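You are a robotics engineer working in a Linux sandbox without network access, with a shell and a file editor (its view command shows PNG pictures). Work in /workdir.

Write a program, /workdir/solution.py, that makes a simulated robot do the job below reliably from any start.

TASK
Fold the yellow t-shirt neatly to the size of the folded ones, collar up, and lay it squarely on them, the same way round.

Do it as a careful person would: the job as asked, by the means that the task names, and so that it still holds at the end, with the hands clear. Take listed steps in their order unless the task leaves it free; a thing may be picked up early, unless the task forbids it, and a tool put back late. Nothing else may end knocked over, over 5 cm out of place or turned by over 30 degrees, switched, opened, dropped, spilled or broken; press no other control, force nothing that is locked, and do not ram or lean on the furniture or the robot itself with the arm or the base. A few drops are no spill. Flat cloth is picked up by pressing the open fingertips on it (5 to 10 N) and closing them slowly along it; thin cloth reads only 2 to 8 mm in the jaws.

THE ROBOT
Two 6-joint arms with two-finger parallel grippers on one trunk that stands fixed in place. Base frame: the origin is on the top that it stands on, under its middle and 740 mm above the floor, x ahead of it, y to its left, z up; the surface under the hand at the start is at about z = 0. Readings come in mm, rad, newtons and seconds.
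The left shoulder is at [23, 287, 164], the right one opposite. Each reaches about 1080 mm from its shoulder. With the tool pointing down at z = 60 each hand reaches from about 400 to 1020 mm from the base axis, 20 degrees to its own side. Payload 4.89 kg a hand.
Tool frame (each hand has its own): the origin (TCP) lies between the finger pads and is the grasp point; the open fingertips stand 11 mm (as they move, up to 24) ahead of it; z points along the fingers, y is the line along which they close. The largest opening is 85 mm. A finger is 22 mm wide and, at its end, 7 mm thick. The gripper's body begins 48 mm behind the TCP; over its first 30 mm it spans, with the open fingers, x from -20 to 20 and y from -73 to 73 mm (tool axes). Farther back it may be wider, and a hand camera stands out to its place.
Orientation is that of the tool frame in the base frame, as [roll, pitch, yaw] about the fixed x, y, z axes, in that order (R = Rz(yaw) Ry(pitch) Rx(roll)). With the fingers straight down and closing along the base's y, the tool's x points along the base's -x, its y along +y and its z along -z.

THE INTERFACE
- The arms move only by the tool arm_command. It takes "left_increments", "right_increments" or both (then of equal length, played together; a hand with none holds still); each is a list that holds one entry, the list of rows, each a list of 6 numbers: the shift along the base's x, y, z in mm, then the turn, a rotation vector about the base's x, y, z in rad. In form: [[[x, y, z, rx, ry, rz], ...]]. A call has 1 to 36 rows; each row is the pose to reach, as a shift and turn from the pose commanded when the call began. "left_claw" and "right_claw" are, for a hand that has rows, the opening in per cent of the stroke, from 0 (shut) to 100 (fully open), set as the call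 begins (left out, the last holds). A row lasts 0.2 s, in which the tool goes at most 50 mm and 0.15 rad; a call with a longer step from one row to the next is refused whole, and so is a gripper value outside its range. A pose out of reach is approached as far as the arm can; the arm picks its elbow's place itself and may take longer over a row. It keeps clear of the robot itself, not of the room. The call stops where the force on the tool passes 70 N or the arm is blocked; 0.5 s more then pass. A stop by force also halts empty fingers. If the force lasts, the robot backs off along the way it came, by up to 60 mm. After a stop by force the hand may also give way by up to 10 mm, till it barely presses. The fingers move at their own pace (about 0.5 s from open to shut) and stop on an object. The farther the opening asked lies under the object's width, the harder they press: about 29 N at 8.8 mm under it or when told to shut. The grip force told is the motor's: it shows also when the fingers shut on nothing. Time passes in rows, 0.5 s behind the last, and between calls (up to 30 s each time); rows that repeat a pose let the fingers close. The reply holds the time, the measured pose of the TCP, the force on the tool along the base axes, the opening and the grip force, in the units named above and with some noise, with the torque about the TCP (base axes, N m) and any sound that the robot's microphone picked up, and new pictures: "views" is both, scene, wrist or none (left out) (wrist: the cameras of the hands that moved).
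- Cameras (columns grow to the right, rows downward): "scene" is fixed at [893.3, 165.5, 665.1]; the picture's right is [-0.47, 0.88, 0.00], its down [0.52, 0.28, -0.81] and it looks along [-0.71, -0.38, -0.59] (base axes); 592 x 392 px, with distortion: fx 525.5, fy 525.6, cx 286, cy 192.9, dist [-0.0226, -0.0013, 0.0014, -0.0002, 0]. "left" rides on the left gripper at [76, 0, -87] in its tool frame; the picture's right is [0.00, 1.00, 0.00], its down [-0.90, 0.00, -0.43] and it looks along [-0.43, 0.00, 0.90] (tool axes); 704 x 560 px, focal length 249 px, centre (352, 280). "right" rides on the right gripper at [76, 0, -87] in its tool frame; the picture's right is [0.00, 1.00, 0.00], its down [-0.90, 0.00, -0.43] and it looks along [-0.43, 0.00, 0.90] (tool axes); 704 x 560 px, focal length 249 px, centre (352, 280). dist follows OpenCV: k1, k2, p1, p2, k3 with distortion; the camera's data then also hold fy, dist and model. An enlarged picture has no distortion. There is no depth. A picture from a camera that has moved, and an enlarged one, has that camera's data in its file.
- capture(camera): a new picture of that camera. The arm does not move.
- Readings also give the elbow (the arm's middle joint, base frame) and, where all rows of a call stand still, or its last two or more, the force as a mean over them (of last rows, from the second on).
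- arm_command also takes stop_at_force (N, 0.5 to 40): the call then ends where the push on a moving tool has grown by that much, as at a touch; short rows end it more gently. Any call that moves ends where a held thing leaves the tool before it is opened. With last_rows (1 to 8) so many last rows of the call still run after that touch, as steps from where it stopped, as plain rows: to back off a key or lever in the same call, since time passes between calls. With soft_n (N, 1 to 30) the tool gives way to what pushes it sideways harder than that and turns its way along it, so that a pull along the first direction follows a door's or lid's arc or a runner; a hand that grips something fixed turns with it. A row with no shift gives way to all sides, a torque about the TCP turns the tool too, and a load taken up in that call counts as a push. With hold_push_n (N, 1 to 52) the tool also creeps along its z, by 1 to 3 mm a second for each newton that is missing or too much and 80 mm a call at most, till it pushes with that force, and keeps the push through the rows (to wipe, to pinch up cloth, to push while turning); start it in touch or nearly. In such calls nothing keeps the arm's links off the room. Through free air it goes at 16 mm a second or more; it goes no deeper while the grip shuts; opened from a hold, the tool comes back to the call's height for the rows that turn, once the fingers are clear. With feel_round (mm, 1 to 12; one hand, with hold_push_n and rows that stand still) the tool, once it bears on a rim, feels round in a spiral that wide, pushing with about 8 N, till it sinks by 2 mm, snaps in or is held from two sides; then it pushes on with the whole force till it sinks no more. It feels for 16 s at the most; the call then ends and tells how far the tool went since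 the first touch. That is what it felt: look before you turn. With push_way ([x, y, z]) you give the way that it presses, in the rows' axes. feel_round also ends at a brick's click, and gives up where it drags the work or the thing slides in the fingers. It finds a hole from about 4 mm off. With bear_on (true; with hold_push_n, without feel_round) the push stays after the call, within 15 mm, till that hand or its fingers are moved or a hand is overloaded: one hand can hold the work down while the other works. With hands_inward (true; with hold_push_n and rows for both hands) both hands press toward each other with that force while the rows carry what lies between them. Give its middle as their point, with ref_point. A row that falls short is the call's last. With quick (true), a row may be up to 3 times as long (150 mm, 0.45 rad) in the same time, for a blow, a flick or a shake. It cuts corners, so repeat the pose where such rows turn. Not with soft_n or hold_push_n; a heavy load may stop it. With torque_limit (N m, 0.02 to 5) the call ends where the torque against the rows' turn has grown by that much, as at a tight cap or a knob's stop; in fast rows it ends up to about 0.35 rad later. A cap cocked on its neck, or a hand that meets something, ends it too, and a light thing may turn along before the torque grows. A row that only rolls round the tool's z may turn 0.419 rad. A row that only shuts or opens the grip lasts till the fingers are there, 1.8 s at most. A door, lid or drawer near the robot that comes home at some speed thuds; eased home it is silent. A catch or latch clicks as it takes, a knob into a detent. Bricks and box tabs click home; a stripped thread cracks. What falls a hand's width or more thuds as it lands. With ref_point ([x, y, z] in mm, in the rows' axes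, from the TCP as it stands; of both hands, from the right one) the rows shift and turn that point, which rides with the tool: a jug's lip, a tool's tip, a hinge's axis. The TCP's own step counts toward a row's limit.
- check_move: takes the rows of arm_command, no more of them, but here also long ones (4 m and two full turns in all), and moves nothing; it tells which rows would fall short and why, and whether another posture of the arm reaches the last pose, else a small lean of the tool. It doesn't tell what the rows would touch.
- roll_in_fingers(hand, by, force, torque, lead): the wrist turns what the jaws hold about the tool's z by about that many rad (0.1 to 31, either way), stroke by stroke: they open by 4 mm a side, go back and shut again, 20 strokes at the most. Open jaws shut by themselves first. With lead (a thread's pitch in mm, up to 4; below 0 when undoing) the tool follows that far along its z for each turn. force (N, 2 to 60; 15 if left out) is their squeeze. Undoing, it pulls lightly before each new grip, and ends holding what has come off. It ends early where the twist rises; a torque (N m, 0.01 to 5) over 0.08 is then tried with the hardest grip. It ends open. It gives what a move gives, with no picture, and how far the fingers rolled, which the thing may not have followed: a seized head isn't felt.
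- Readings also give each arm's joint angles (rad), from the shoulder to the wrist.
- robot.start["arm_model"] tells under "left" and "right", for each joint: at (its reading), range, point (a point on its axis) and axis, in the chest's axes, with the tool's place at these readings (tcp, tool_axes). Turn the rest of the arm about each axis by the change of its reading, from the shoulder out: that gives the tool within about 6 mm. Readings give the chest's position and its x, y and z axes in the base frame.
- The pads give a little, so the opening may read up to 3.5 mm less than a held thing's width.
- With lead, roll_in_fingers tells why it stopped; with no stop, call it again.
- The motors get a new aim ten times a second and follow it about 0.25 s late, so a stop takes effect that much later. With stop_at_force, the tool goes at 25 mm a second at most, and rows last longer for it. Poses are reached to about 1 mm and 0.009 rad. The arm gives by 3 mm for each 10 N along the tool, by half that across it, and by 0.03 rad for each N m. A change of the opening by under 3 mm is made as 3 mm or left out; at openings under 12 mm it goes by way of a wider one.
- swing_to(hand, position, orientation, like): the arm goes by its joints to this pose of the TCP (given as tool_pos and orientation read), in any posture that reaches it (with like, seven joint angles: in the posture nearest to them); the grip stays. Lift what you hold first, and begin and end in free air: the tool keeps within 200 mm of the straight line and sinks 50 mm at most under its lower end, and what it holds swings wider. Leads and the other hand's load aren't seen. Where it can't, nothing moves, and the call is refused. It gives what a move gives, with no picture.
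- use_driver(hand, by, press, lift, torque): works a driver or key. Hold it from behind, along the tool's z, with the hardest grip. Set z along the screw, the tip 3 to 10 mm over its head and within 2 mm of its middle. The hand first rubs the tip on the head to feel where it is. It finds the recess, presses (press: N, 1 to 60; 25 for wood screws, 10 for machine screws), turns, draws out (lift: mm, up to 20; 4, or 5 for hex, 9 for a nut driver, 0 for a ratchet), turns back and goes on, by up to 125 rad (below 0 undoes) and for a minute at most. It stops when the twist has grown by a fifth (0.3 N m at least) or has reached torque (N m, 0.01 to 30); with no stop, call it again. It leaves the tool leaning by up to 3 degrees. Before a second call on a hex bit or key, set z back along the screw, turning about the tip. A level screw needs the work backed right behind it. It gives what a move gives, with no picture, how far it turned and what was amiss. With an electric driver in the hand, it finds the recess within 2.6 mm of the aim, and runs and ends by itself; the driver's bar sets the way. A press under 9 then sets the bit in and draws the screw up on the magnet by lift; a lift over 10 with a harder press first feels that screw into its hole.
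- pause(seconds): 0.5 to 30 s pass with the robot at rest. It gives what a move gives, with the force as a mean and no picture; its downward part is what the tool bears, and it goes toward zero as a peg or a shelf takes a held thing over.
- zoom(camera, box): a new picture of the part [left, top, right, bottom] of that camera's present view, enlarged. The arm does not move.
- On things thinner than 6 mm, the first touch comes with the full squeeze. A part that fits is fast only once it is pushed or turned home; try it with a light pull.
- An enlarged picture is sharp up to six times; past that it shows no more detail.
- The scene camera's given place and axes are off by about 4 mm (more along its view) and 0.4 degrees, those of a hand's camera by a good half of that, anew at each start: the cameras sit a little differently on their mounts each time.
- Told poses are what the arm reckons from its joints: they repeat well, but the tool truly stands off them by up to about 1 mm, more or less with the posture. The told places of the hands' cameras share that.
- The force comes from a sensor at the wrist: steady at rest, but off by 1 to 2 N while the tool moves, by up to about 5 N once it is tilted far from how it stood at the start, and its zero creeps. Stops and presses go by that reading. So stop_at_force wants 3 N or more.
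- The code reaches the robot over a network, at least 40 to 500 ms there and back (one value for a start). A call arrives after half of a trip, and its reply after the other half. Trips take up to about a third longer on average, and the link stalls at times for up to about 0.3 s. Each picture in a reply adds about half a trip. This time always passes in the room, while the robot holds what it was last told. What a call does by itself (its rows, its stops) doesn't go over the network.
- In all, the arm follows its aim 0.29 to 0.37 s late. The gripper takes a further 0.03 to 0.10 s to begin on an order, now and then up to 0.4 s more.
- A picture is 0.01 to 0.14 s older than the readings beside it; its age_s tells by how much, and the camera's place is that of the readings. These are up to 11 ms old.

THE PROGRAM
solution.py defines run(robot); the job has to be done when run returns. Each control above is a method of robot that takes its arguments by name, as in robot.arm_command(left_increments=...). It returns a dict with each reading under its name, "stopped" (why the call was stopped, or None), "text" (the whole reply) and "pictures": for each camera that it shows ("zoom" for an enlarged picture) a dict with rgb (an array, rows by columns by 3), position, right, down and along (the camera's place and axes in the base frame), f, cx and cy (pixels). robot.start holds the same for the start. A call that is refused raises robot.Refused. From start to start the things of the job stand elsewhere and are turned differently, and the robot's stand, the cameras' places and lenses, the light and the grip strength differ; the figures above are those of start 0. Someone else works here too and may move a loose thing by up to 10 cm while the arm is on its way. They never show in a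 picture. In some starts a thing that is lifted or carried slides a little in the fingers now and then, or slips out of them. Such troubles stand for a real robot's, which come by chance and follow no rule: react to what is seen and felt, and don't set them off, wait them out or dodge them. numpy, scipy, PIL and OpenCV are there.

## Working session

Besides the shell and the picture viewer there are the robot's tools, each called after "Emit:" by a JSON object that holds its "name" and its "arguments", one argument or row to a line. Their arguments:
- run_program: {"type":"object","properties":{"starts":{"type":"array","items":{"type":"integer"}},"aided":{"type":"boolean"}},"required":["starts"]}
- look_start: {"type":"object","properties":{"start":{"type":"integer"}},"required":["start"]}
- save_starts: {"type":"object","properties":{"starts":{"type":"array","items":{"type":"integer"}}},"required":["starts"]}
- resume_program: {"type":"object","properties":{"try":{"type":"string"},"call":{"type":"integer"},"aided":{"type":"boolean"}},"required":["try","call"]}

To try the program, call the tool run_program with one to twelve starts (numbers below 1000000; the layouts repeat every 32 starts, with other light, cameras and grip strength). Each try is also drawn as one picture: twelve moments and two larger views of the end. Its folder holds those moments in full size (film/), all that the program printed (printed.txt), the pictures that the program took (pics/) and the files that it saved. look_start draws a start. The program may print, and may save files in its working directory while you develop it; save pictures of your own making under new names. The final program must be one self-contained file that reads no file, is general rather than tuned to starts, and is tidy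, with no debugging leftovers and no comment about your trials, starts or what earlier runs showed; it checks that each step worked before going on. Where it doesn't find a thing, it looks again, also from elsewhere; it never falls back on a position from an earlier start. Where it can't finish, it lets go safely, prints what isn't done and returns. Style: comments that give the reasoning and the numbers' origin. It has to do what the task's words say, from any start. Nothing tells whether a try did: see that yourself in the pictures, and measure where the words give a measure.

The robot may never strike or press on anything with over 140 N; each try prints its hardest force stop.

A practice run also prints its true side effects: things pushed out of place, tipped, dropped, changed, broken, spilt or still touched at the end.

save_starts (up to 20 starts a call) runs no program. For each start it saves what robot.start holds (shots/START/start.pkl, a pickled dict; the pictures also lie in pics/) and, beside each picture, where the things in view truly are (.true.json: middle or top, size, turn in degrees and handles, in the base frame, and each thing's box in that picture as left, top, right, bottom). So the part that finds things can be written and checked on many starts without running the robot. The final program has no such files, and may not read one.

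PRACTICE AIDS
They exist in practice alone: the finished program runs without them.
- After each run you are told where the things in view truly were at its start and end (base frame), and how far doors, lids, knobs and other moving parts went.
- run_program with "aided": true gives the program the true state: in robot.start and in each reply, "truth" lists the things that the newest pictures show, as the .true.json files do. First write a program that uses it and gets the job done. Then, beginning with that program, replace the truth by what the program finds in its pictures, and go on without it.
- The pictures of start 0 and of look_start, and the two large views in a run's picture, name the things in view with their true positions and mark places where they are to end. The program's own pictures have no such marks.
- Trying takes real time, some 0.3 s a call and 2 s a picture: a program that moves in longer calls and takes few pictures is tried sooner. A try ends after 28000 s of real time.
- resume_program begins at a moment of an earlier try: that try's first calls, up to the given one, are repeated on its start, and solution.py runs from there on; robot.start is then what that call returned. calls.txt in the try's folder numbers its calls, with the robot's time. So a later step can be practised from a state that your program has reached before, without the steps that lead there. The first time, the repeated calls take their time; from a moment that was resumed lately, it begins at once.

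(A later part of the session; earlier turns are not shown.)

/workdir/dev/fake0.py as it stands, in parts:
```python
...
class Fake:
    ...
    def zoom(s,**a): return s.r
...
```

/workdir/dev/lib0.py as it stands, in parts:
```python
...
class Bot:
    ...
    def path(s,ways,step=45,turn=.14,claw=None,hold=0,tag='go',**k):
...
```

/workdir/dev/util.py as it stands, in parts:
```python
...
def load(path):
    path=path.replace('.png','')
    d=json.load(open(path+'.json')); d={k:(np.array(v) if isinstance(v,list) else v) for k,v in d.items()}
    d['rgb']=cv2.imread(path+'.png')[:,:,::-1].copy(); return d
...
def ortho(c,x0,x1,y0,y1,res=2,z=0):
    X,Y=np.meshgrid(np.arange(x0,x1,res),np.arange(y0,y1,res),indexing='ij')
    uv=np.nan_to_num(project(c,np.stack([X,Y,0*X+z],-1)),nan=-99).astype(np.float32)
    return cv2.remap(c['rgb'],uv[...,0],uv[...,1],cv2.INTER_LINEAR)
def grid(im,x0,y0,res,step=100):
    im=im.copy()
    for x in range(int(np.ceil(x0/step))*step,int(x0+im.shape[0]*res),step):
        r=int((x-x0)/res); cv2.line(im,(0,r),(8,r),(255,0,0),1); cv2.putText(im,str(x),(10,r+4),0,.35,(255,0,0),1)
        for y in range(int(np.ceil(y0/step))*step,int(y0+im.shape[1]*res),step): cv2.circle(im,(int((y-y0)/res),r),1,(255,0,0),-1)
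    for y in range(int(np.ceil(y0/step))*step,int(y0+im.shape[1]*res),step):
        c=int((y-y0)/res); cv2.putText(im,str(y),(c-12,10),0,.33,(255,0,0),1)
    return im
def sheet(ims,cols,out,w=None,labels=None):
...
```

```bash
cd /workdir; ls; ls runs | tail -20; cat src/p0_head.py; cat src/p1_arm.py
```

```text
dev
pics
runs
shots
solution.py
src
start0
tmp
006_start18
006_start19
006_start21
006_start25
006_start26
006_start29
006_start8
006_start9
009_start102
009_start108
009_start12
009_start134
009_start140
009_start166
009_start172
009_start38
009_start44
009_start6
009_start70
009_start76
"""Fold the yellow t-shirt and lay it on the pile of folded ones."""
import cv2
import numpy as np
from scipy import ndimage, optimize
from scipy.spatial.transform import Rotation

HANDS = ("left", "right")
UP = np.array([0.0, 0.0, 1.0])


class Trouble(Exception):
    """A step that did not work and cannot simply be repeated."""


def unit(v):
    v = np.asarray(v, float)
    return v / max(np.linalg.norm(v), 1e-9)


def heading(v):
    return np.arctan2(v[1], v[0])


def direction(angle):
    return np.array([np.cos(angle), np.sin(angle)])


def across(v):
    """The plane vector turned a quarter turn to the left."""
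    return np.array([-v[1], v[0]])


def wrap(angle, period=2 * np.pi):
    return (angle + period / 2) % period - period / 2


def at(xy, z):
    return np.array([xy[0], xy[1], z], float)


# ---------------------------------------------------------------- the arms

# Shut fingertips stand 24 mm ahead of the TCP. Every place in this program is that of the
# fingertips, so that the tool can lean without moving the cloth that it holds.
TIP = 24.0
FINGERS_DOWN = np.diag([-1.0, 1.0, -1.0])
# Link lengths and sideways offsets in mm, read off arm_model.
UPPER_ARM, FOREARM, WRIST_LINK, TOOL_LINK = 425.0, 392.0, 100.0, 242.0
SHOULDER_OFFSET, ELBOW_OFFSET, WRIST_OFFSET = 138.0, 7.0, 134.0
# The robot's own mast as balls (x, y, z, radius): foot, bracket, and the pole that leans back.
MAST = np.array([[0, 0, 20, 55], [58, 0, 105, 35], [0, 0, 105, 42], [-60, 0, 105, 42]]
                + [[-0.215 * (z - 110), 0, z, 34] for z in range(150, 800, 45)], float)
CLEARANCE = 12.0  # kept between a link and anything else, on top of the rounded-up radii
LEANS = np.array([[0.0, 0.0]] + [np.radians(size) * direction(turn)
                                 for size in (8, 16, 24, 32, 40, 50)
                                 for turn in np.arange(12) * np.pi / 6])


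def tool_axes(yaw, leans):
    """Tool frames for fingers down, turned by yaw and then leant by level rotation vectors."""
    leans = np.atleast_2d(leans)
    lean = Rotation.from_rotvec(np.c_[leans, np.zeros(len(leans))])
    return (lean * Rotation.from_rotvec(yaw * UP)).as_matrix() @ FINGERS_DOWN


class Arm:
    """The links of one arm as a chain of balls, for any number of tool poses at once."""

    # Link, the places of its balls along it, and their radius (housings rounded up).
    LINKS = (("base", (0, 0.5), 70), ("shoulder", (0, 0.5, 1), 63),
             ("upper", (0.15, 0.3, 0.45, 0.6, 0.75, 0.9), 52), ("elbow", (0, 0.5, 1), 62),
             ("fore", (0.15, 0.3, 0.45, 0.6, 0.75, 0.9), 46), ("wrist1", (0, 0.5, 1), 46),
             ("wrist2", (0, 0.5), 46), ("tool", (0, 0.33, 0.67, 1), 44),
             ("camera", (1,), 28), ("jaws", (0, 1), 30), ("fingers", (0, 1), 20))
    NAMES = np.array([name for name, places, _ in LINKS for _ in places])
    RADII = np.array([radius for _, places, radius in LINKS for _ in places], float)
    ROOT = np.isin(NAMES, ("base", "shoulder", "upper"))
    HAND = np.isin(NAMES, ("tool", "camera", "jaws", "fingers"))

    def __init__(self, hand, start):
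        self.mirror = 1.0 if hand == "right" else -1.0
        self.base = np.array(start["arm_model"][hand]["point"][0]) + start["chest position"]

    def balls(self, tip, axes):
        """Ball centres for each pose, and how far (mm) the pose is inside the arm's range."""
        z = axes[:, :, 2]
        tcp = tip - TIP * z
        wrist3 = tcp - TOOL_LINK * z
        out = wrist3 - self.base
        radius = np.hypot(out[:, 0], out[:, 1])
        swing = np.arctan2(out[:, 1], out[:, 0]) - self.mirror * np.arcsin(
            WRIST_OFFSET / np.maximum(radius, WRIST_OFFSET))
        ahead = np.stack([np.cos(swing), np.sin(swing), 0 * swing], 1)
        inward = self.mirror * np.cross(UP, ahead)
        link = self.mirror * np.cross(z, inward)
        link /= np.maximum(np.linalg.norm(link, axis=1, keepdims=True), 1e-6)
        wrist2 = wrist3 - WRIST_LINK * link
        wrist1 = wrist2 - (WRIST_OFFSET - ELBOW_OFFSET) * inward
        far, high = ((wrist1 - self.base) * ahead).sum(1), wrist1[:, 2] - self.base[2]
        span = np.maximum(np.hypot(far, high), 1.0)
        rise = np.arctan2(high, far) + np.arccos(np.clip(
            (UPPER_ARM ** 2 + span ** 2 - FOREARM ** 2) / (2 * UPPER_ARM * span), -1, 1))
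        elbow = self.base + UPPER_ARM * (np.cos(rise)[:, None] * ahead + np.sin(rise)[:, None] * UP)
        base = np.broadcast_to(self.base, tcp.shape)
        jaw, finger = 42 * axes[:, :, 1], 14 * axes[:, :, 1]
        ends = {"base": (base - 130 * UP, base), "shoulder": (base, base + 150 * inward),
                "upper": (base + SHOULDER_OFFSET * inward, elbow + SHOULDER_OFFSET * inward),
                "elbow": (elbow + 150 * inward, elbow), "fore": (elbow, wrist1),
                "wrist1": (wrist1 - 15 * inward, wrist2), "wrist2": (wrist2 - 15 * link, wrist3),
                "tool": (wrist3 - 15 * z, tcp - 100 * z),
                "camera": (tcp, tcp + 76 * axes[:, :, 0] - 92 * z),
                "jaws": (tcp - 55 * z - jaw, tcp - 55 * z + jaw),
                "fingers": (tcp - finger, tcp + finger)}
        centres = np.stack([ends[name][0] + place * (ends[name][1] - ends[name][0])
                            for name, places, _ in self.LINKS for place in places], 1)
        # The last joint turns 175 degrees either way from where the camera faces the wrist.
        twist = np.arccos(np.clip(-(axes[:, :, 0] * link).sum(1), -1, 1))
        room = np.min([UPPER_ARM + FOREARM - span, span - 130, radius - WRIST_OFFSET - 25,
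                       300 * (np.radians(168) - twist)], 0)
        return centres, room

    def clearance(self, tip, axes, walls, others):
        """Least gap (mm) of each pose to the walls, the table, the mast, itself and other balls."""
        centres, room = self.balls(tip, axes)
        moving = centres[:, self.NAMES != "base"]
        radii = self.RADII[self.NAMES != "base", None]
        gaps = [room, (moving[:, :, :2] - radii - walls[0]).min((1, 2)),
                (walls[1] - radii - moving[:, :, :2]).min((1, 2))]
        raised = ~np.isin(self.NAMES, ("base", "fingers"))
        gaps.append((centres[:, raised, 2] - self.RADII[raised]).min(1))
        for balls in (MAST, others):
            if balls is not None:
                gaps.append(ball_gap(centres, self.RADII, balls[None, :, :3], balls[:, 3]))
        own = self.ROOT | (self.NAMES == "fore")
        gaps.append(ball_gap(centres[:, self.HAND], self.RADII[self.HAND],
                             centres[:, own], self.RADII[own]))
        return np.min(gaps, 0)


def ball_gap(a, radii_a, b, radii_b):
    """Least gap between two sets of balls, for each pose."""
    squares = (a * a).sum(2)[:, :, None] + (b * b).sum(2)[:, None] - 2 * a @ b.transpose(0, 2, 1)
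    return (np.sqrt(np.maximum(squares, 0)) - radii_a[:, None] - radii_b).min((1, 2))


class Pose:
    """Where the fingertips are to be. Unless a lean is given, the planner picks the least one
    that clears the room; "level" keeps both fingertips at one height, as a pinch needs."""

    def __init__(self, tip, yaw, lean=None):
        self.tip, self.yaw, self.lean = np.asarray(tip, float), float(yaw), lean

    def leans(self):
        if self.lean is None:
            return LEANS
        if isinstance(self.lean, str):
            return np.radians(np.arange(-40, 41, 4))[:, None] * across(direction(self.yaw))
        return np.atleast_2d(self.lean)

    def axes(self):
        return tool_axes(self.yaw, self.lean)[0]


class Planner:
    """Chooses the tool's lean along a way so that no link meets a wall or the other arm."""

    def __init__(self, start):
        self.arms = {hand: Arm(hand, start) for hand in HANDS}
        self.walls = np.array([[-2000.0, -2000.0], [2000.0, 2000.0]])

    def balls(self, hand, pose):
        centres, _ = self.arms[hand].balls(pose.tip[None], pose.axes()[None])
        return np.c_[centres[0], Arm.RADII]

    def gaps(self, hand, pose, others=None):
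        leans = pose.leans()
        tips = np.tile(pose.tip, (len(leans), 1))
        return self.arms[hand].clearance(tips, tool_axes(pose.yaw, leans), self.walls, others)

    def _lean_along(self, hand, poses, others):
        """Dynamic programming over the way: little lean, changing slowly, always clear."""
        total, last, back, gaps = None, None, [], []
        for pose, balls in zip(poses, others):
            leans = pose.leans()
            gaps.append(self.gaps(hand, pose, balls))
            cost = np.linalg.norm(leans, axis=1) + 0.3 * np.maximum(CLEARANCE + 6 - gaps[-1], 0)
            if total is None:
                total = cost
            else:
                step = total + 8 * ((leans[:, None] - last) ** 2).sum(2)
                back.append(step.argmin(1))
                total = cost + step.min(1)
            last = leans
        picks = [int(total.argmin())]
        for table in reversed(back):
            picks.insert(0, int(table[picks[0]]))
        chosen = [Pose(p.tip, p.yaw, p.leans()[i]) for p, i in zip(poses, picks)]
        return chosen, [g[i] for g, i in zip(gaps, picks)]

    def plan(self, ways):
        """ways: for each hand a list of poses, all of one length, or one pose for a hand at rest.
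        Returns the ways with leans chosen and points put between, and the least gap on them."""
        moving = [hand for hand in ways if len(ways[hand]) > 1] or list(ways)
        dense = {hand: [ways[hand][0]] for hand in moving}
        for i in range(1, len(ways[moving[0]])):
            count = int(np.ceil(max(max(np.linalg.norm(ways[h][i].tip - ways[h][i - 1].tip) / 95,
                                        abs(ways[h][i].yaw - ways[h][i - 1].yaw) / 0.55, 1)
                                    for h in moving)))
            for hand in moving:
                a, b = ways[hand][i - 1], ways[hand][i]
                dense[hand] += [Pose(a.tip + (b.tip - a.tip) * k / count,
                                     a.yaw + (b.yaw - a.yaw) * k / count) for k in range(1, count)]
                dense[hand].append(b)
        length = len(dense[moving[0]])
        balls = {hand: [None] * length for hand in HANDS}
        for hand in set(ways) - set(moving):
            balls[hand] = [self.balls(hand, ways[hand][0])] * length
        chosen, gaps = {}, {}
        # With two hands on the move, each gives way to the other in turn.
        for turn, hand in enumerate(moving * (2 if len(moving) > 1 else 1)):
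            other = HANDS[1 - HANDS.index(hand)]
            chosen[hand], gaps[hand] = self._lean_along(hand, dense[hand], balls[other])
            balls[hand] = [self.balls(hand, pose) for pose in chosen[hand]]
            if turn == 1 and min(min(g) for g in gaps.values()) >= CLEARANCE + 6:
                break
        # A way may begin in a tight spot, as long as it gets no tighter.
        least = min(min(g[1:] or g) + max(CLEARANCE - g[0], 0) * (len(g) > 1) for g in gaps.values())
        return chosen, least


class Hands:
    """Moves the arms along planned ways and keeps the newest readings."""

    def __init__(self, robot):
        self.robot, self.reply = robot, robot.start
        self.planner = Planner(robot.start)
        self.yaw = {hand: 0.0 for hand in HANDS}

    def pose(self, hand):
        axes = Rotation.from_euler("xyz", self.reply[hand + "_orientation"]).as_matrix()
        z = axes[:, 2]
        pivot = np.cross(-UP, z)
        lean = unit(pivot) * np.arctan2(np.linalg.norm(pivot), -z[2])
        y = Rotation.from_rotvec(-lean).apply(axes[:, 1])
        self.yaw[hand] += wrap(heading(y) - np.pi / 2 - self.yaw[hand])
        return Pose(self.reply[hand + "_tool_pos"] + TIP * z, self.yaw[hand], lean[:2])

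    def opening(self, hand):
        return self.reply[hand + "_opening"]

    def plan(self, ways):
        return self.planner.plan({h: [self.pose(h)] + list(ways.get(h, [])) for h in HANDS})

    def command(self, rows, opening=None, **options):
        for hand in rows:
            options[hand + "_increments"] = [np.asarray(rows[hand]).tolist()]
            if opening is not None:
                options[hand + "_claw"] = min(opening / 0.85, 100.0)
        self.reply = self.robot.arm_command(**options)
        return self.reply["stopped"]

    def move(self, ways, step=48.0, opening=None, **options):
        """Follow the ways at `step` mm a row. Returns why the robot stopped short, or None."""
        chosen, gap = self.plan(ways)
        if gap < CLEARANCE - 8:
            raise Trouble("the arms have no room for a move")
        track = {hand: [] for hand in chosen}
        for i in range(1, len(next(iter(chosen.values())))):
            legs = {}
            for hand, poses in chosen.items():
                a, b = poses[i - 1], poses[i]
                turn = Rotation.from_matrix(b.axes() @ a.axes().T).as_rotvec()
                legs[hand] = a, b.tip - a.tip, turn
            count = int(np.ceil(max(max(np.linalg.norm(shift) / step, np.linalg.norm(turn) / 0.14,
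                                        (np.linalg.norm(shift) + TIP * np.linalg.norm(turn)) / 49, 1)
                                    for _, shift, turn in legs.values())))
            for hand, (a, shift, turn) in legs.items():
                for k in np.arange(1, count + 1) / count:
                    axes = Rotation.from_rotvec(k * turn).as_matrix() @ a.axes()
                    track[hand].append((a.tip + k * shift - TIP * axes[:, 2], axes))
        origin = {hand: (p[0].tip - TIP * p[0].axes()[:, 2], p[0].axes()) for hand, p in chosen.items()}
        for first in range(0, len(next(iter(track.values()))), 36):
            rows = {}
            for hand in track:
                part, (tcp0, axes0) = track[hand][first:first + 36], origin[hand]
                rows[hand] = [np.r_[tcp - tcp0, Rotation.from_matrix(axes @ axes0.T).as_rotvec()]
                              for tcp, axes in part]
                origin[hand] = part[-1]
            stopped = self.command(rows, opening, **options)
            if stopped:
                return stopped
        self.yaw.update({hand: poses[-1].yaw for hand, poses in chosen.items()})
        return None

    def stay(self, hands, rows=1, opening=None, **options):
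        return self.command({hand: np.zeros((rows, 6)) for hand in hands}, opening, **options)
```

```bash
cd /workdir; cat dev/devlib.py dev/build.py dev/e4.py dev/fake0.py dev/util.py
```

```text
# ---- development only
import time,json,pickle
LOG=open('log.txt','a')
def log(*a):
    print(*a,file=LOG,flush=True)
class Spy:
    def __init__(s,robot):
        s._r=robot; s.start=robot.start; s.Refused=robot.Refused; s.truth={}; s.n=0; s._note(robot.start); s.t0=time.time()
    def _note(s,r):
        for t in r.get('truth',[]) or []: s.truth[t['name']]=t
    def shirt(s): return s.truth.get('yellow t-shirt')
    def __getattr__(s,name):
        f=getattr(s._r,name)
        def call(**a):
            t=time.time(); r=f(**a); s._note(r); s.n+=1; s.last=r
            hs=[h for h in HANDS if h+'_increments' in a]
            n=len(a[hs[0]+'_increments'][0]) if hs else 0
            ex={k:(round(v,1) if isinstance(v,float) else v) for k,v in a.items() if 'increments' not in k}
            log(f"  #{s.n} {name[:7]} {n}r {ex} real {time.time()-t:.0f}/{time.time()-s.t0:.0f} t {r.get('time_s')}",*[f"| {h[0]} {np.round(r[h+'_tool_pos']).astype(int).tolist()} F{r[h+'_force']} o{r[h+'_opening']}" for h in hs],(r.get('stopped') or '')[:110])
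            if r.get('pictures') and 'truth' in r: log('   TRUTH',s.n,json.dumps(s.shirt()))
            return r
        return call
def variant(robot):
    p=robot.start['left_tool_pos']
    return min(TOOLPOS,key=lambda k:np.linalg.norm(np.subtract(TOOLPOS[k],p)))
import sys,glob,pickle,os
parts=sys.argv[1:]
src=''.join(open(p).read() for p in parts)
if any('devlib' in p for p in parts):
    tp={int(os.path.basename(d)):pickle.load(open(d+'/start.pkl','rb'))['left_tool_pos'] for d in glob.glob('shots/*')}
    src+=f'\nTOOLPOS={tp}\n'
open('solution.py','w').write(src); compile(src,'solution.py','exec'); print('built',len(src.splitlines()),'lines')
def close_yaw(ang,ref): return ref+wrap(ang-np.pi/2-ref,np.pi)
def e_look(H,c=(430,170)):
    up={h:Pose(at(H.pose(h).tip,max(H.pose(h).tip[2],160)),H.pose(h).yaw) for h in HANDS}
    H.move({'left':[up['left'],Pose([c[0]+20,c[1],470],0,[0,.2])],'right':[up['right'],Pose([480,-280,330],0)]},opening=50,views='wrist')
    H.robot.zoom(camera='left',box=[352-176,30,352+176,310])
def e_pinch(H,pts,yaws,opening,mode):
    H.move({h:[Pose(at(pts[h],90),yaws[h]),Pose(at(pts[h],2 if mode!='fast' else 0.5),yaws[h],'level')] for h in pts},opening=opening)
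    if mode=='slow':
        H.stay(list(pts),1,opening=0,hold_push_n=7)
    elif mode=='press':
        H.stay(list(pts),2,hold_push_n=7); H.stay(list(pts),2,opening=0,hold_push_n=7)
    else:
        H.stay(list(pts),2,opening=0)
def e_op(H,A,B,inset,span,length,opening,mode,par,c):
    A,B=sorted([np.array(A[:2]),np.array(B[:2])],key=lambda p:-p[1]); d=unit(A-B); ang=heading(d)
    A=A+unit(c-A)*inset; B=B+unit(c-B)*inset
    yaw=close_yaw(ang+(0 if par else np.pi/2),0 if par else -.3)
    e_pinch(H,{'left':A,'right':B},{'left':yaw,'right':yaw},opening,mode)
    yaw+=wrap(np.pi/2-ang); yc=170; s={'left':1,'right':-1}; P={'left':A,'right':B}
    top=length+40
    H.move({h:[Pose(at(P[h],120),H.pose(h).yaw),Pose([560,yc+s[h]*(span/2-25),top],yaw)] for h in HANDS})
    H.move({h:[Pose([560,yc+s[h]*(span/2+40),top],yaw)] for h in HANDS},step=6,stop_at_force=3,views='scene')
    L=np.linalg.norm(H.pose('left').tip-H.pose('right').tip); log('span',L); L-=8
    x0=620
    H.move({h:[Pose([x0,yc+s[h]*L/2,top-20],yaw),Pose([x0-25,yc+s[h]*L/2,length-70],yaw),Pose([x0-length+10,yc+s[h]*L/2,18],yaw)] for h in HANDS})
    H.stay(HANDS,1,opening=50)
    e_look(H)
def run(robot):
    k=variant(robot); robot=Spy(robot); H=Hands(robot); H.planner.walls=np.array([[-2000,-520],[725,2000.]])
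    opening,mode,par,second=VARS[k]; log('variant',k,VARS[k])
    t=robot.shirt(); c=np.array(t['centre'][:2]); C=np.array(t['corners'])[:,:2]
    i,j=max(((i,j) for i in range(4) for j in range(4)),key=lambda ij:np.linalg.norm(C[ij[0]]-C[ij[1]]))
    e_op(H,C[i],C[j],15,420,370,opening,mode,par,c)
    t=robot.shirt(); c=np.array(t['centre'][:2]); oc=t['own_corners']
    e_op(H,oc[2],oc[3],18,470,330,opening,mode,par,c)
    t=robot.shirt(); c=np.array(t['centre'][:2]); oc=t['own_corners']
    e_op(H,oc[0],oc[1],22,260,400,opening,mode,par,c)
VARS={6:(30,'slow',1,0),12:(30,'slow',0,0),38:(30,'fast',1,0),44:(30,'fast',0,0),70:(30,'press',1,0),76:(30,'press',0,0),102:(22,'slow',1,0),108:(22,'slow',0,0),134:(22,'fast',1,0),140:(22,'fast',0,0),166:(40,'fast',1,0),172:(40,'fast',0,0)}
# kinematic stand-in: checks the call's form and follows the rows
import pickle,json,sys,numpy as np,time
from scipy.spatial.transform import Rotation as R
class Fake:
    class Refused(Exception): pass
    def __init__(s,k):
        s.start=pickle.load(open(f'/workdir/shots/{k}/start.pkl','rb')); th={}
        for c in ('scene','left','right'):
            for t in json.load(open(f'/workdir/shots/{k}/pics/000_{c}.true.json'))['things']: th[t['name']]=t
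        s.start['truth']=list(th.values()); s.r=dict(s.start); s.r['pictures']={}
    def arm_command(s,**a):
        r=dict(s.r)
        for h in('left','right'):
            if h+'_increments' in a:
                rows=np.array(a[h+'_increments'][0]); assert 1<=len(rows)<=36
                assert np.linalg.norm(np.diff(np.r_[[[0]*6],rows][:,:3],axis=0),axis=1).max()<=50
                Q=R.from_rotvec(np.r_[[[0]*3],rows[:,3:]]); assert (Q[1:]*Q[:-1].inv()).magnitude().max()<=.15
                r[h+'_tool_pos']=(r[h+'_tool_pos']+rows[-1,:3]).tolist(); r[h+'_orientation']=(Q[-1]*R.from_euler('xyz',r[h+'_orientation'])).as_euler('xyz').tolist()
        r['time_s']=round(r['time_s']+.2*len(rows)+.8,1); s.r=r; return r
    def zoom(s,**a): return s.r
    capture=zoom
if __name__=='__main__':
    import os; src=open('/workdir/solution.py').read(); os.chdir('/workdir/tmp')
    for k in sys.argv[1:]:
        if os.path.exists('log.txt'): os.remove('log.txt')
        g={}; exec(compile(src,'solution.py','exec'),g); t=time.time()
        try: g['run'](Fake(int(k)))
        except g['Trouble'] as e: print(k,'TROUBLE',e,open('log.txt').read().splitlines()[-1][:200])
        print(k,round(time.time()-t,1))
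import numpy as np,cv2,json,glob,os
def load(path):
    path=path.replace('.png','')
    d=json.load(open(path+'.json')); d={k:(np.array(v) if isinstance(v,list) else v) for k,v in d.items()}
    d['rgb']=cv2.imread(path+'.png')[:,:,::-1].copy(); return d
def project(c,P):
    Q=np.asarray(P,float)-c['position']; z=Q@c['along']; z=np.where(z>1,z,np.nan); x=Q@c['right']/z; y=Q@c['down']/z
    if c.get('dist') is not None:
        k1,k2,p1,p2,k3=c['dist']; r2=x*x+y*y; r2=np.where(r2<1.5,r2,np.nan); g=1+k1*r2+k2*r2**2+k3*r2**3
        x,y=x*g+2*p1*x*y+p2*(r2+2*x*x),y*g+p1*(r2+2*y*y)+2*p2*x*y
    return np.stack([c['cx']+c['f']*x,c['cy']+c.get('fy',c['f'])*y],-1)
def ortho(c,x0,x1,y0,y1,res=2,z=0):
    X,Y=np.meshgrid(np.arange(x0,x1,res),np.arange(y0,y1,res),indexing='ij')
    uv=np.nan_to_num(project(c,np.stack([X,Y,0*X+z],-1)),nan=-99).astype(np.float32)
    return cv2.remap(c['rgb'],uv[...,0],uv[...,1],cv2.INTER_LINEAR)
def grid(im,x0,y0,res,step=100):
    im=im.copy()
    for x in range(int(np.ceil(x0/step))*step,int(x0+im.shape[0]*res),step):
        r=int((x-x0)/res); cv2.line(im,(0,r),(8,r),(255,0,0),1); cv2.putText(im,str(x),(10,r+4),0,.35,(255,0,0),1)
        for y in range(int(np.ceil(y0/step))*step,int(y0+im.shape[1]*res),step): cv2.circle(im,(int((y-y0)/res),r),1,(255,0,0),-1)
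    for y in range(int(np.ceil(y0/step))*step,int(y0+im.shape[1]*res),step):
        c=int((y-y0)/res); cv2.putText(im,str(y),(c-12,10),0,.33,(255,0,0),1)
    return im
def sheet(ims,cols,out,w=None,labels=None):
    if w: ims=[cv2.resize(i,(w,int(i.shape[0]*w/i.shape[1])),interpolation=cv2.INTER_AREA) for i in ims]
    H=max(i.shape[0] for i in ims); W=max(i.shape[1] for i in ims); n=len(ims); R=-(-n//cols)
    S=np.zeros((R*H,cols*W,3),np.uint8)
    for k,i in enumerate(ims):
        i=np.ascontiguousarray(i)
        if labels: cv2.putText(i,str(labels[k]),(3,i.shape[0]-6),0,.5,(255,255,255),3); cv2.putText(i,str(labels[k]),(3,i.shape[0]-6),0,.5,(200,0,0),1)
        S[k//cols*H:k//cols*H+i.shape[0],k%cols*W:k%cols*W+i.shape[1]]=i
    cv2.imwrite(out,S[:,:,::-1])
```

```bash
cd /workdir; ls runs/009_start6 runs/009_start6/pics; python3 - <<'E'
import sys; sys.path.insert(0,'dev')
from util import *
ims=[];lab=[]
for k in (6,38,70,102,134,166):
    for p in sorted(glob.glob(f'runs/009_start{k}/pics/*zoom.png')):
        ims.append(load(p)['rgb']); lab.append(k)
sheet(ims,6,'tmp/a.png',w=300,labels=lab)
E
```

```text
runs/009_start6:
calls.txt
film
film.png
log.txt
pics
printed.txt
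solution.py

runs/009_start6/pics:
000_left.json
000_left.png
000_right.json
000_right.png
000_scene.json
000_scene.png
005_scene.json
005_scene.png
008_left.json
008_left.png
008_right.json
008_right.png
010_zoom.json
010_zoom.png
015_scene.json
015_scene.png
018_left.json
018_left.png
018_right.json
018_right.png
020_zoom.json
020_zoom.png
025_scene.json
025_scene.png
029_left.json
029_left.png
029_right.json
029_right.png
030_zoom.json
030_zoom.png
```

View /workdir/tmp/a.png

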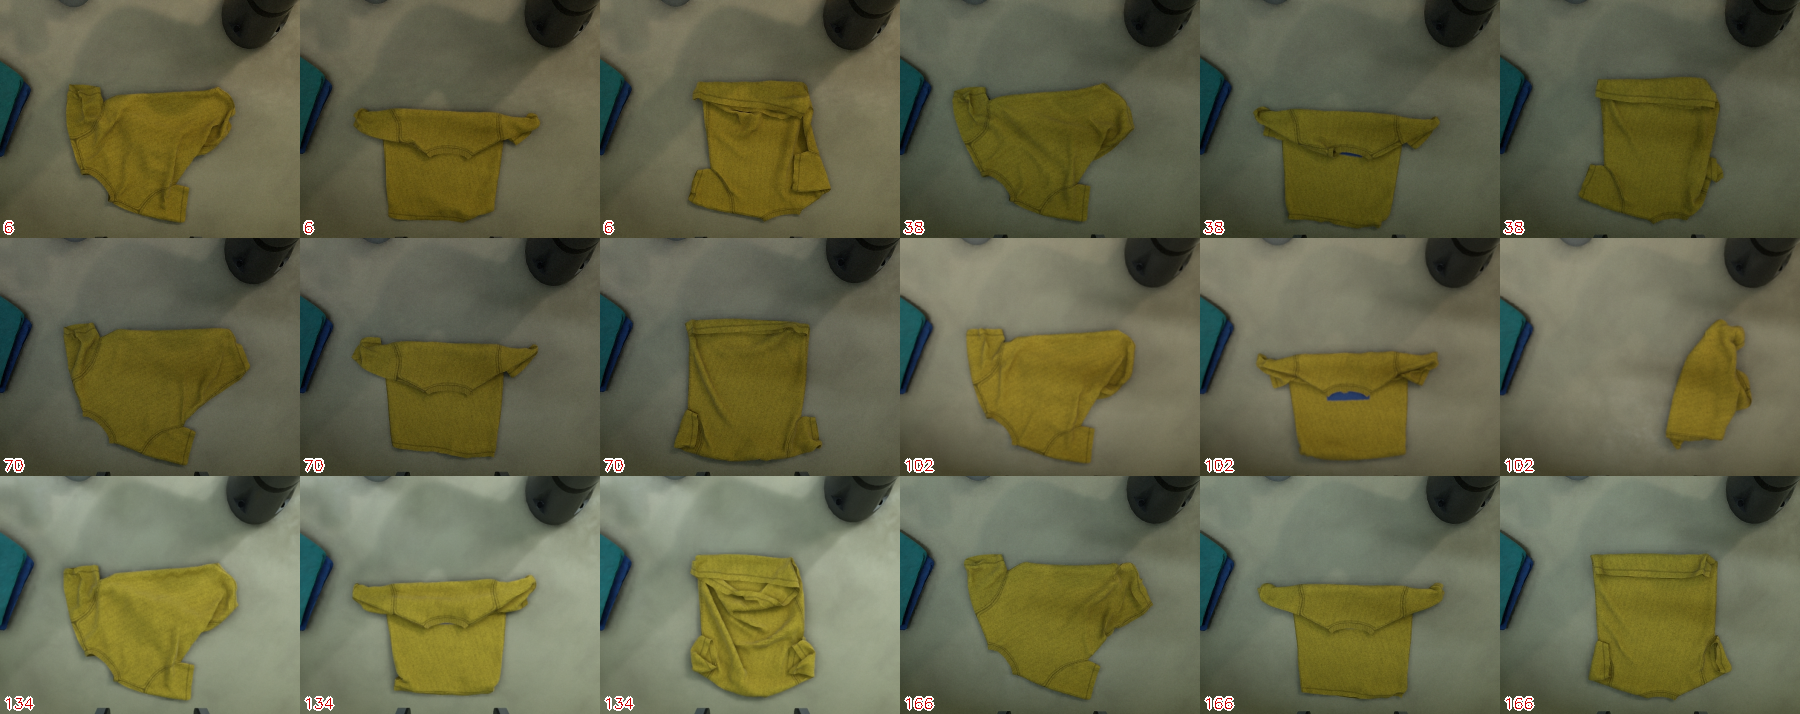

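View /workdir/start0/pics/000_scene.png

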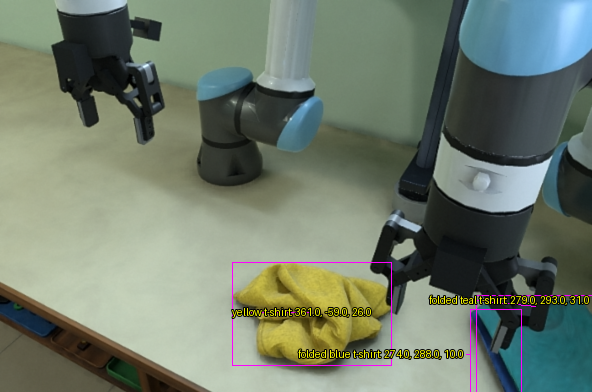

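```bash
cd /workdir; python3 - <<'E'
import sys; sys.path.insert(0,'dev')
from util import *
ims=[];lab=[]
for k in (70,166):
    for p in sorted(glob.glob(f'runs/009_start{k}/pics/*scene.png'))[1:]:
        ims.append(load(p)['rgb']); lab.append(k)
sheet(ims,3,'tmp/a.png',labels=lab)
E
grep TRUTH runs/009_start166/log.txt | cut -c1-900 | tail -4; ls runs/009_start166/film; cat runs/009_start166/printed.txt | tail -20 | cut -c1-600
```

```text
   TRUTH 16 {"name": "yellow t-shirt", "centre": [377.0, 173.0, 6.0], "corners": [[275.0, 404.0, 9.0], [281.0, -66.0, 15.0], [554.0, 30.0, 12.0], [572.0, 316.0, 11.0]], "top_z": 22.0, "own_corners": [[554.0, 30.0, 12.0], [565.0, 309.0, 4.0], [302.0, 408.0, 2.0], [302.0, -63.0, 12.0]], "lies_open": 0.68, "neck": [379.0, 172.0, 6.0]}
   TRUTH 20 {"name": "yellow t-shirt", "centre": [538.0, 182.0, 259.0], "corners": [[497.0, 349.0, 130.0], [513.0, 3.0, 118.0], [575.0, 26.0, 136.0], [570.0, 340.0, 140.0]], "top_z": 458.0, "own_corners": [[578.0, 39.0, 447.0], [578.0, 308.0, 423.0], [561.0, 346.0, 134.0], [564.0, 25.0, 122.0]], "lies_open": 0.17, "neck": [550.0, 189.0, 64.0]}
   TRUTH 23 {"name": "yellow t-shirt", "centre": [381.0, 185.0, 6.0], "corners": [[212.0, 23.0, 15.0], [520.0, -5.0, 7.0], [491.0, 399.0, 2.0], [219.0, 335.0, 9.0]], "top_z": 35.0, "own_corners": [[252.0, 35.0, 20.0], [256.0, 310.0, 13.0], [498.0, 373.0, 20.0], [514.0, 46.0, 18.0]], "lies_open": 0.77, "neck": [570.0, 191.0, 8.0]}
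   TRUTH 24 {"name": "yellow t-shirt", "centre": [381.0, 185.0, 6.0], "corners": [[212.0, 23.0, 15.0], [520.0, -5.0, 7.0], [491.0, 399.0, 2.0], [219.0, 335.0, 9.0]], "top_z": 35.0, "own_corners": [[252.0, 35.0, 20.0], [256.0, 310.0, 13.0], [498.0, 373.0, 20.0], [514.0, 46.0, 18.0]], "lies_open": 0.77, "neck": [570.0, 191.0, 8.0]}
00_0s.png
01_5s.png
02_11s.png
03_19s.png
04_29s.png
05_34s.png
06_34s.png
07_43s.png
08_53s.png
09_58s.png
10_64s.png
11_68s.png
```

View /workdir/tmp/a.png

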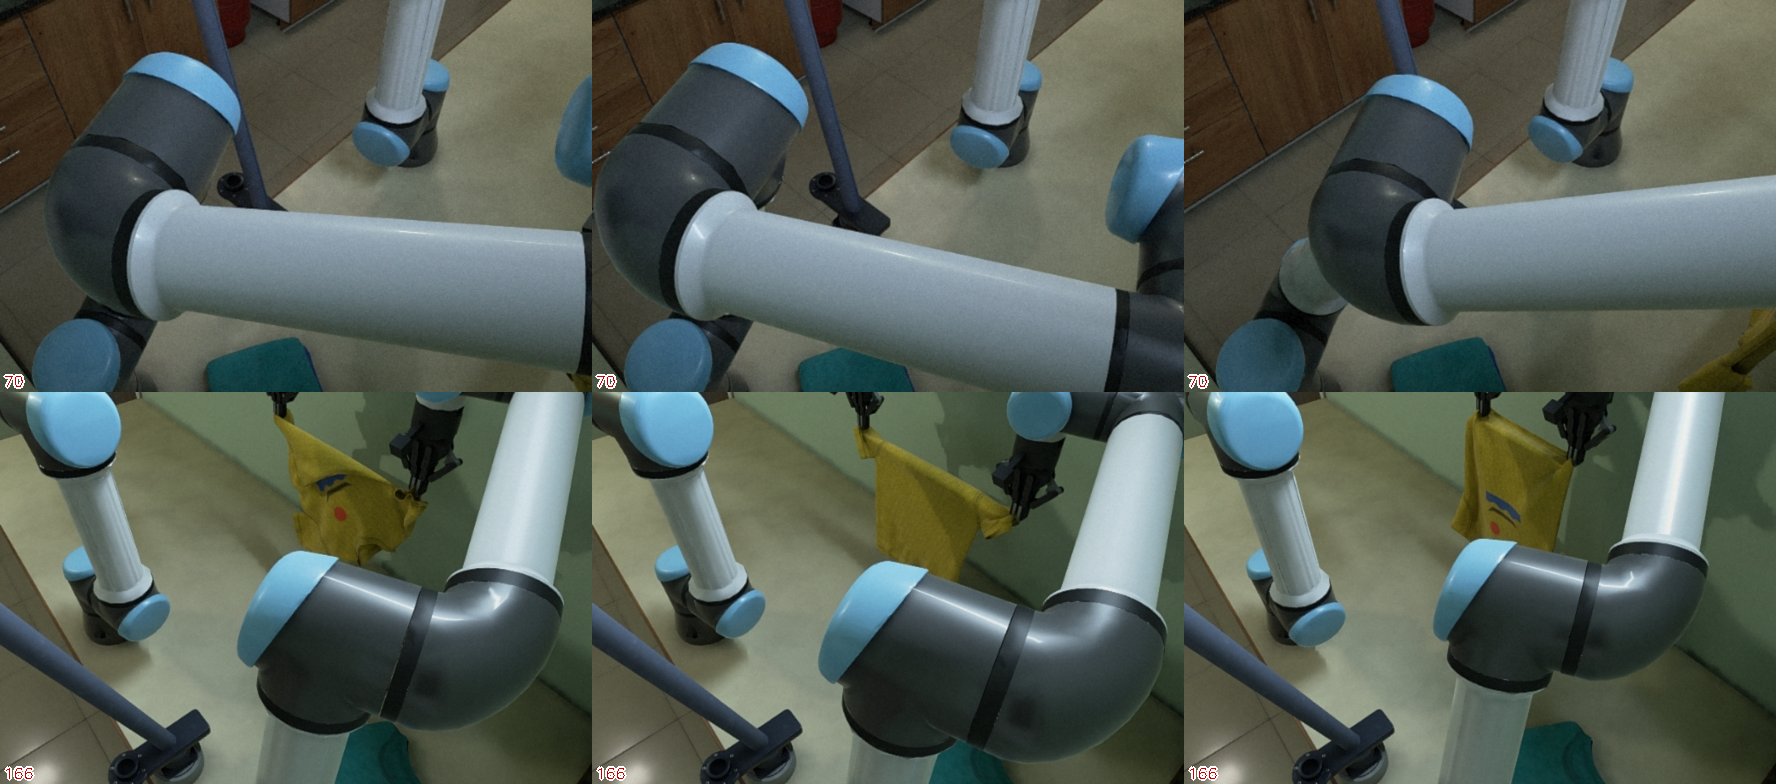

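```bash
cd /workdir; python3 - <<'E'
import sys; sys.path.insert(0,'dev')
from util import *
ims=[];lab=[]
for k,i in ((166,0),(166,1),(166,2),(70,0)):
    p=sorted(glob.glob(f'runs/009_start{k}/pics/*zoom.png'))[i]
    c=load(p); ims.append(grid(np.clip(ortho(c,180,680,-120,480,res=0.8,z=4)*1.5,0,255).astype(np.uint8),180,-120,.8)); lab.append(k)
sheet(ims,2,'tmp/a.png',labels=lab)
E
```

```text
(no output)
```

View /workdir/tmp/a.png

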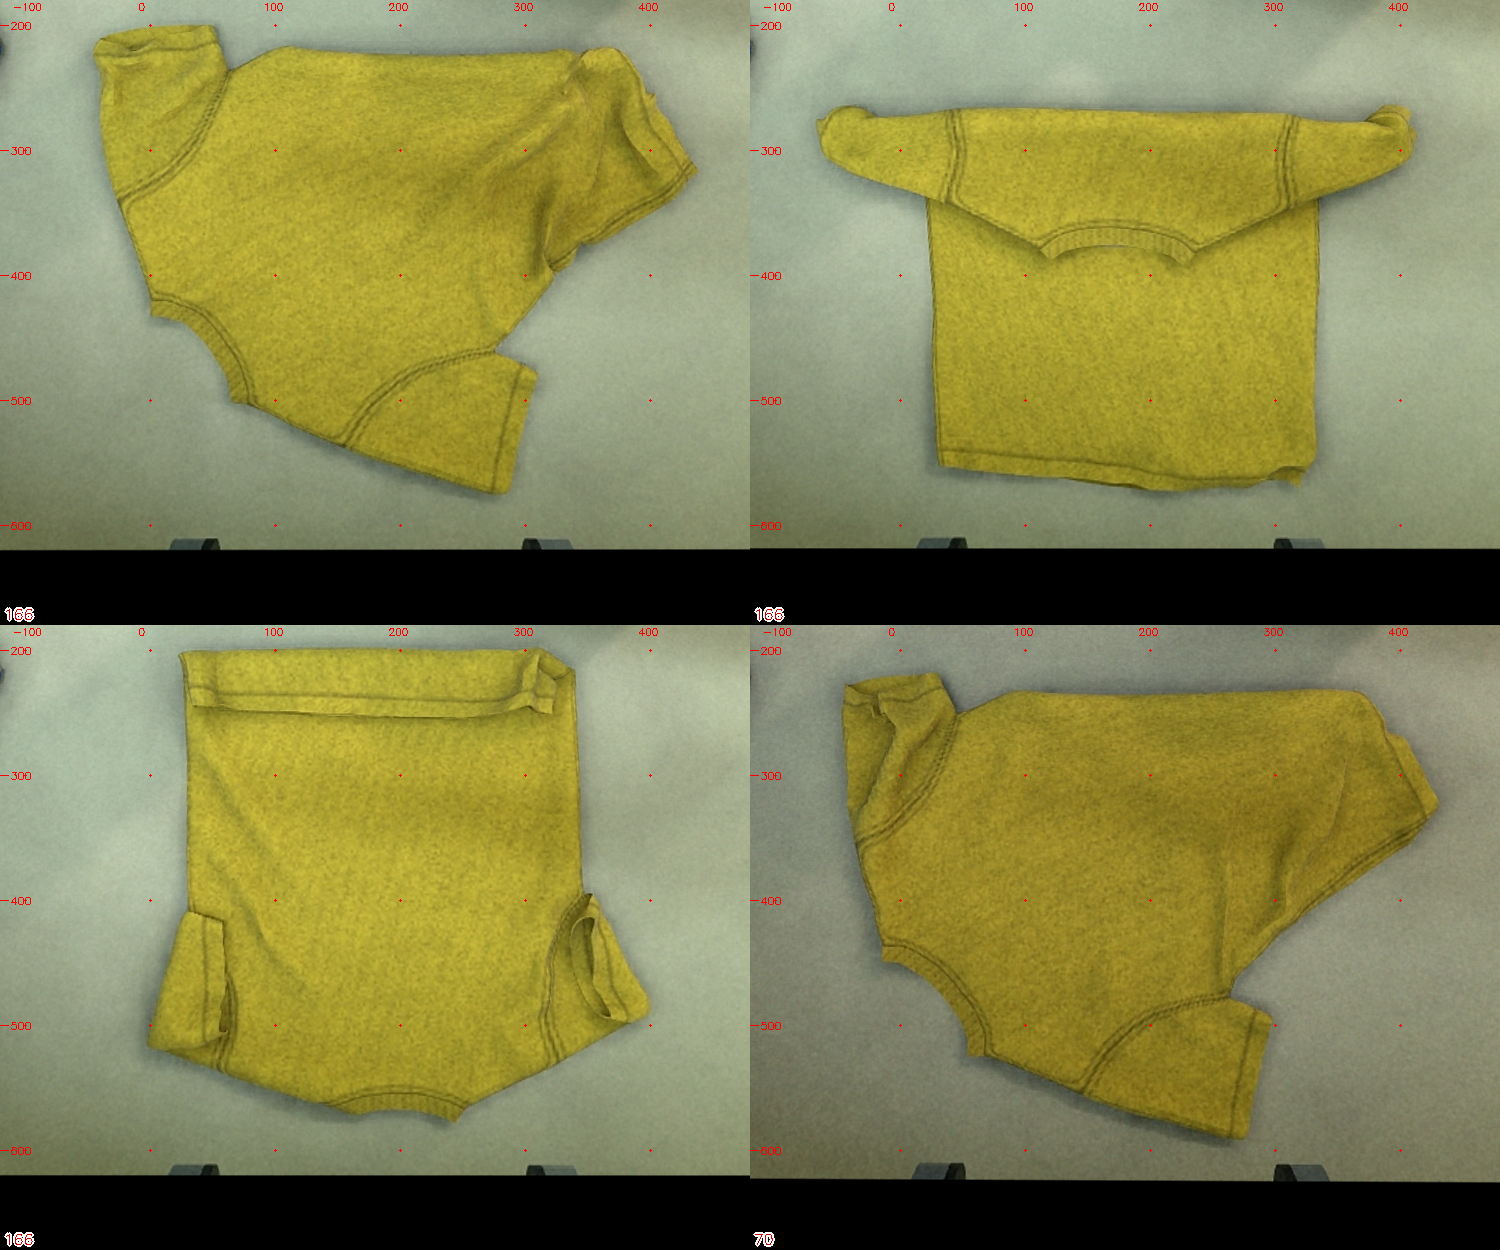

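```bash
cd /workdir; python3 - <<'E'
import sys; sys.path.insert(0,'dev')
from util import *
ims=[];lab=[]
for k in (12,44,76,108,140,172):
    for p in sorted(glob.glob(f'runs/009_start{k}/pics/*zoom.png')):
        ims.append(np.clip(ortho(load(p),150,640,-120,480,res=2,z=4)*1.4,0,255).astype(np.uint8)); lab.append(k)
sheet(ims,6,'tmp/a.png',labels=lab)
E
```

```text
(no output)
```

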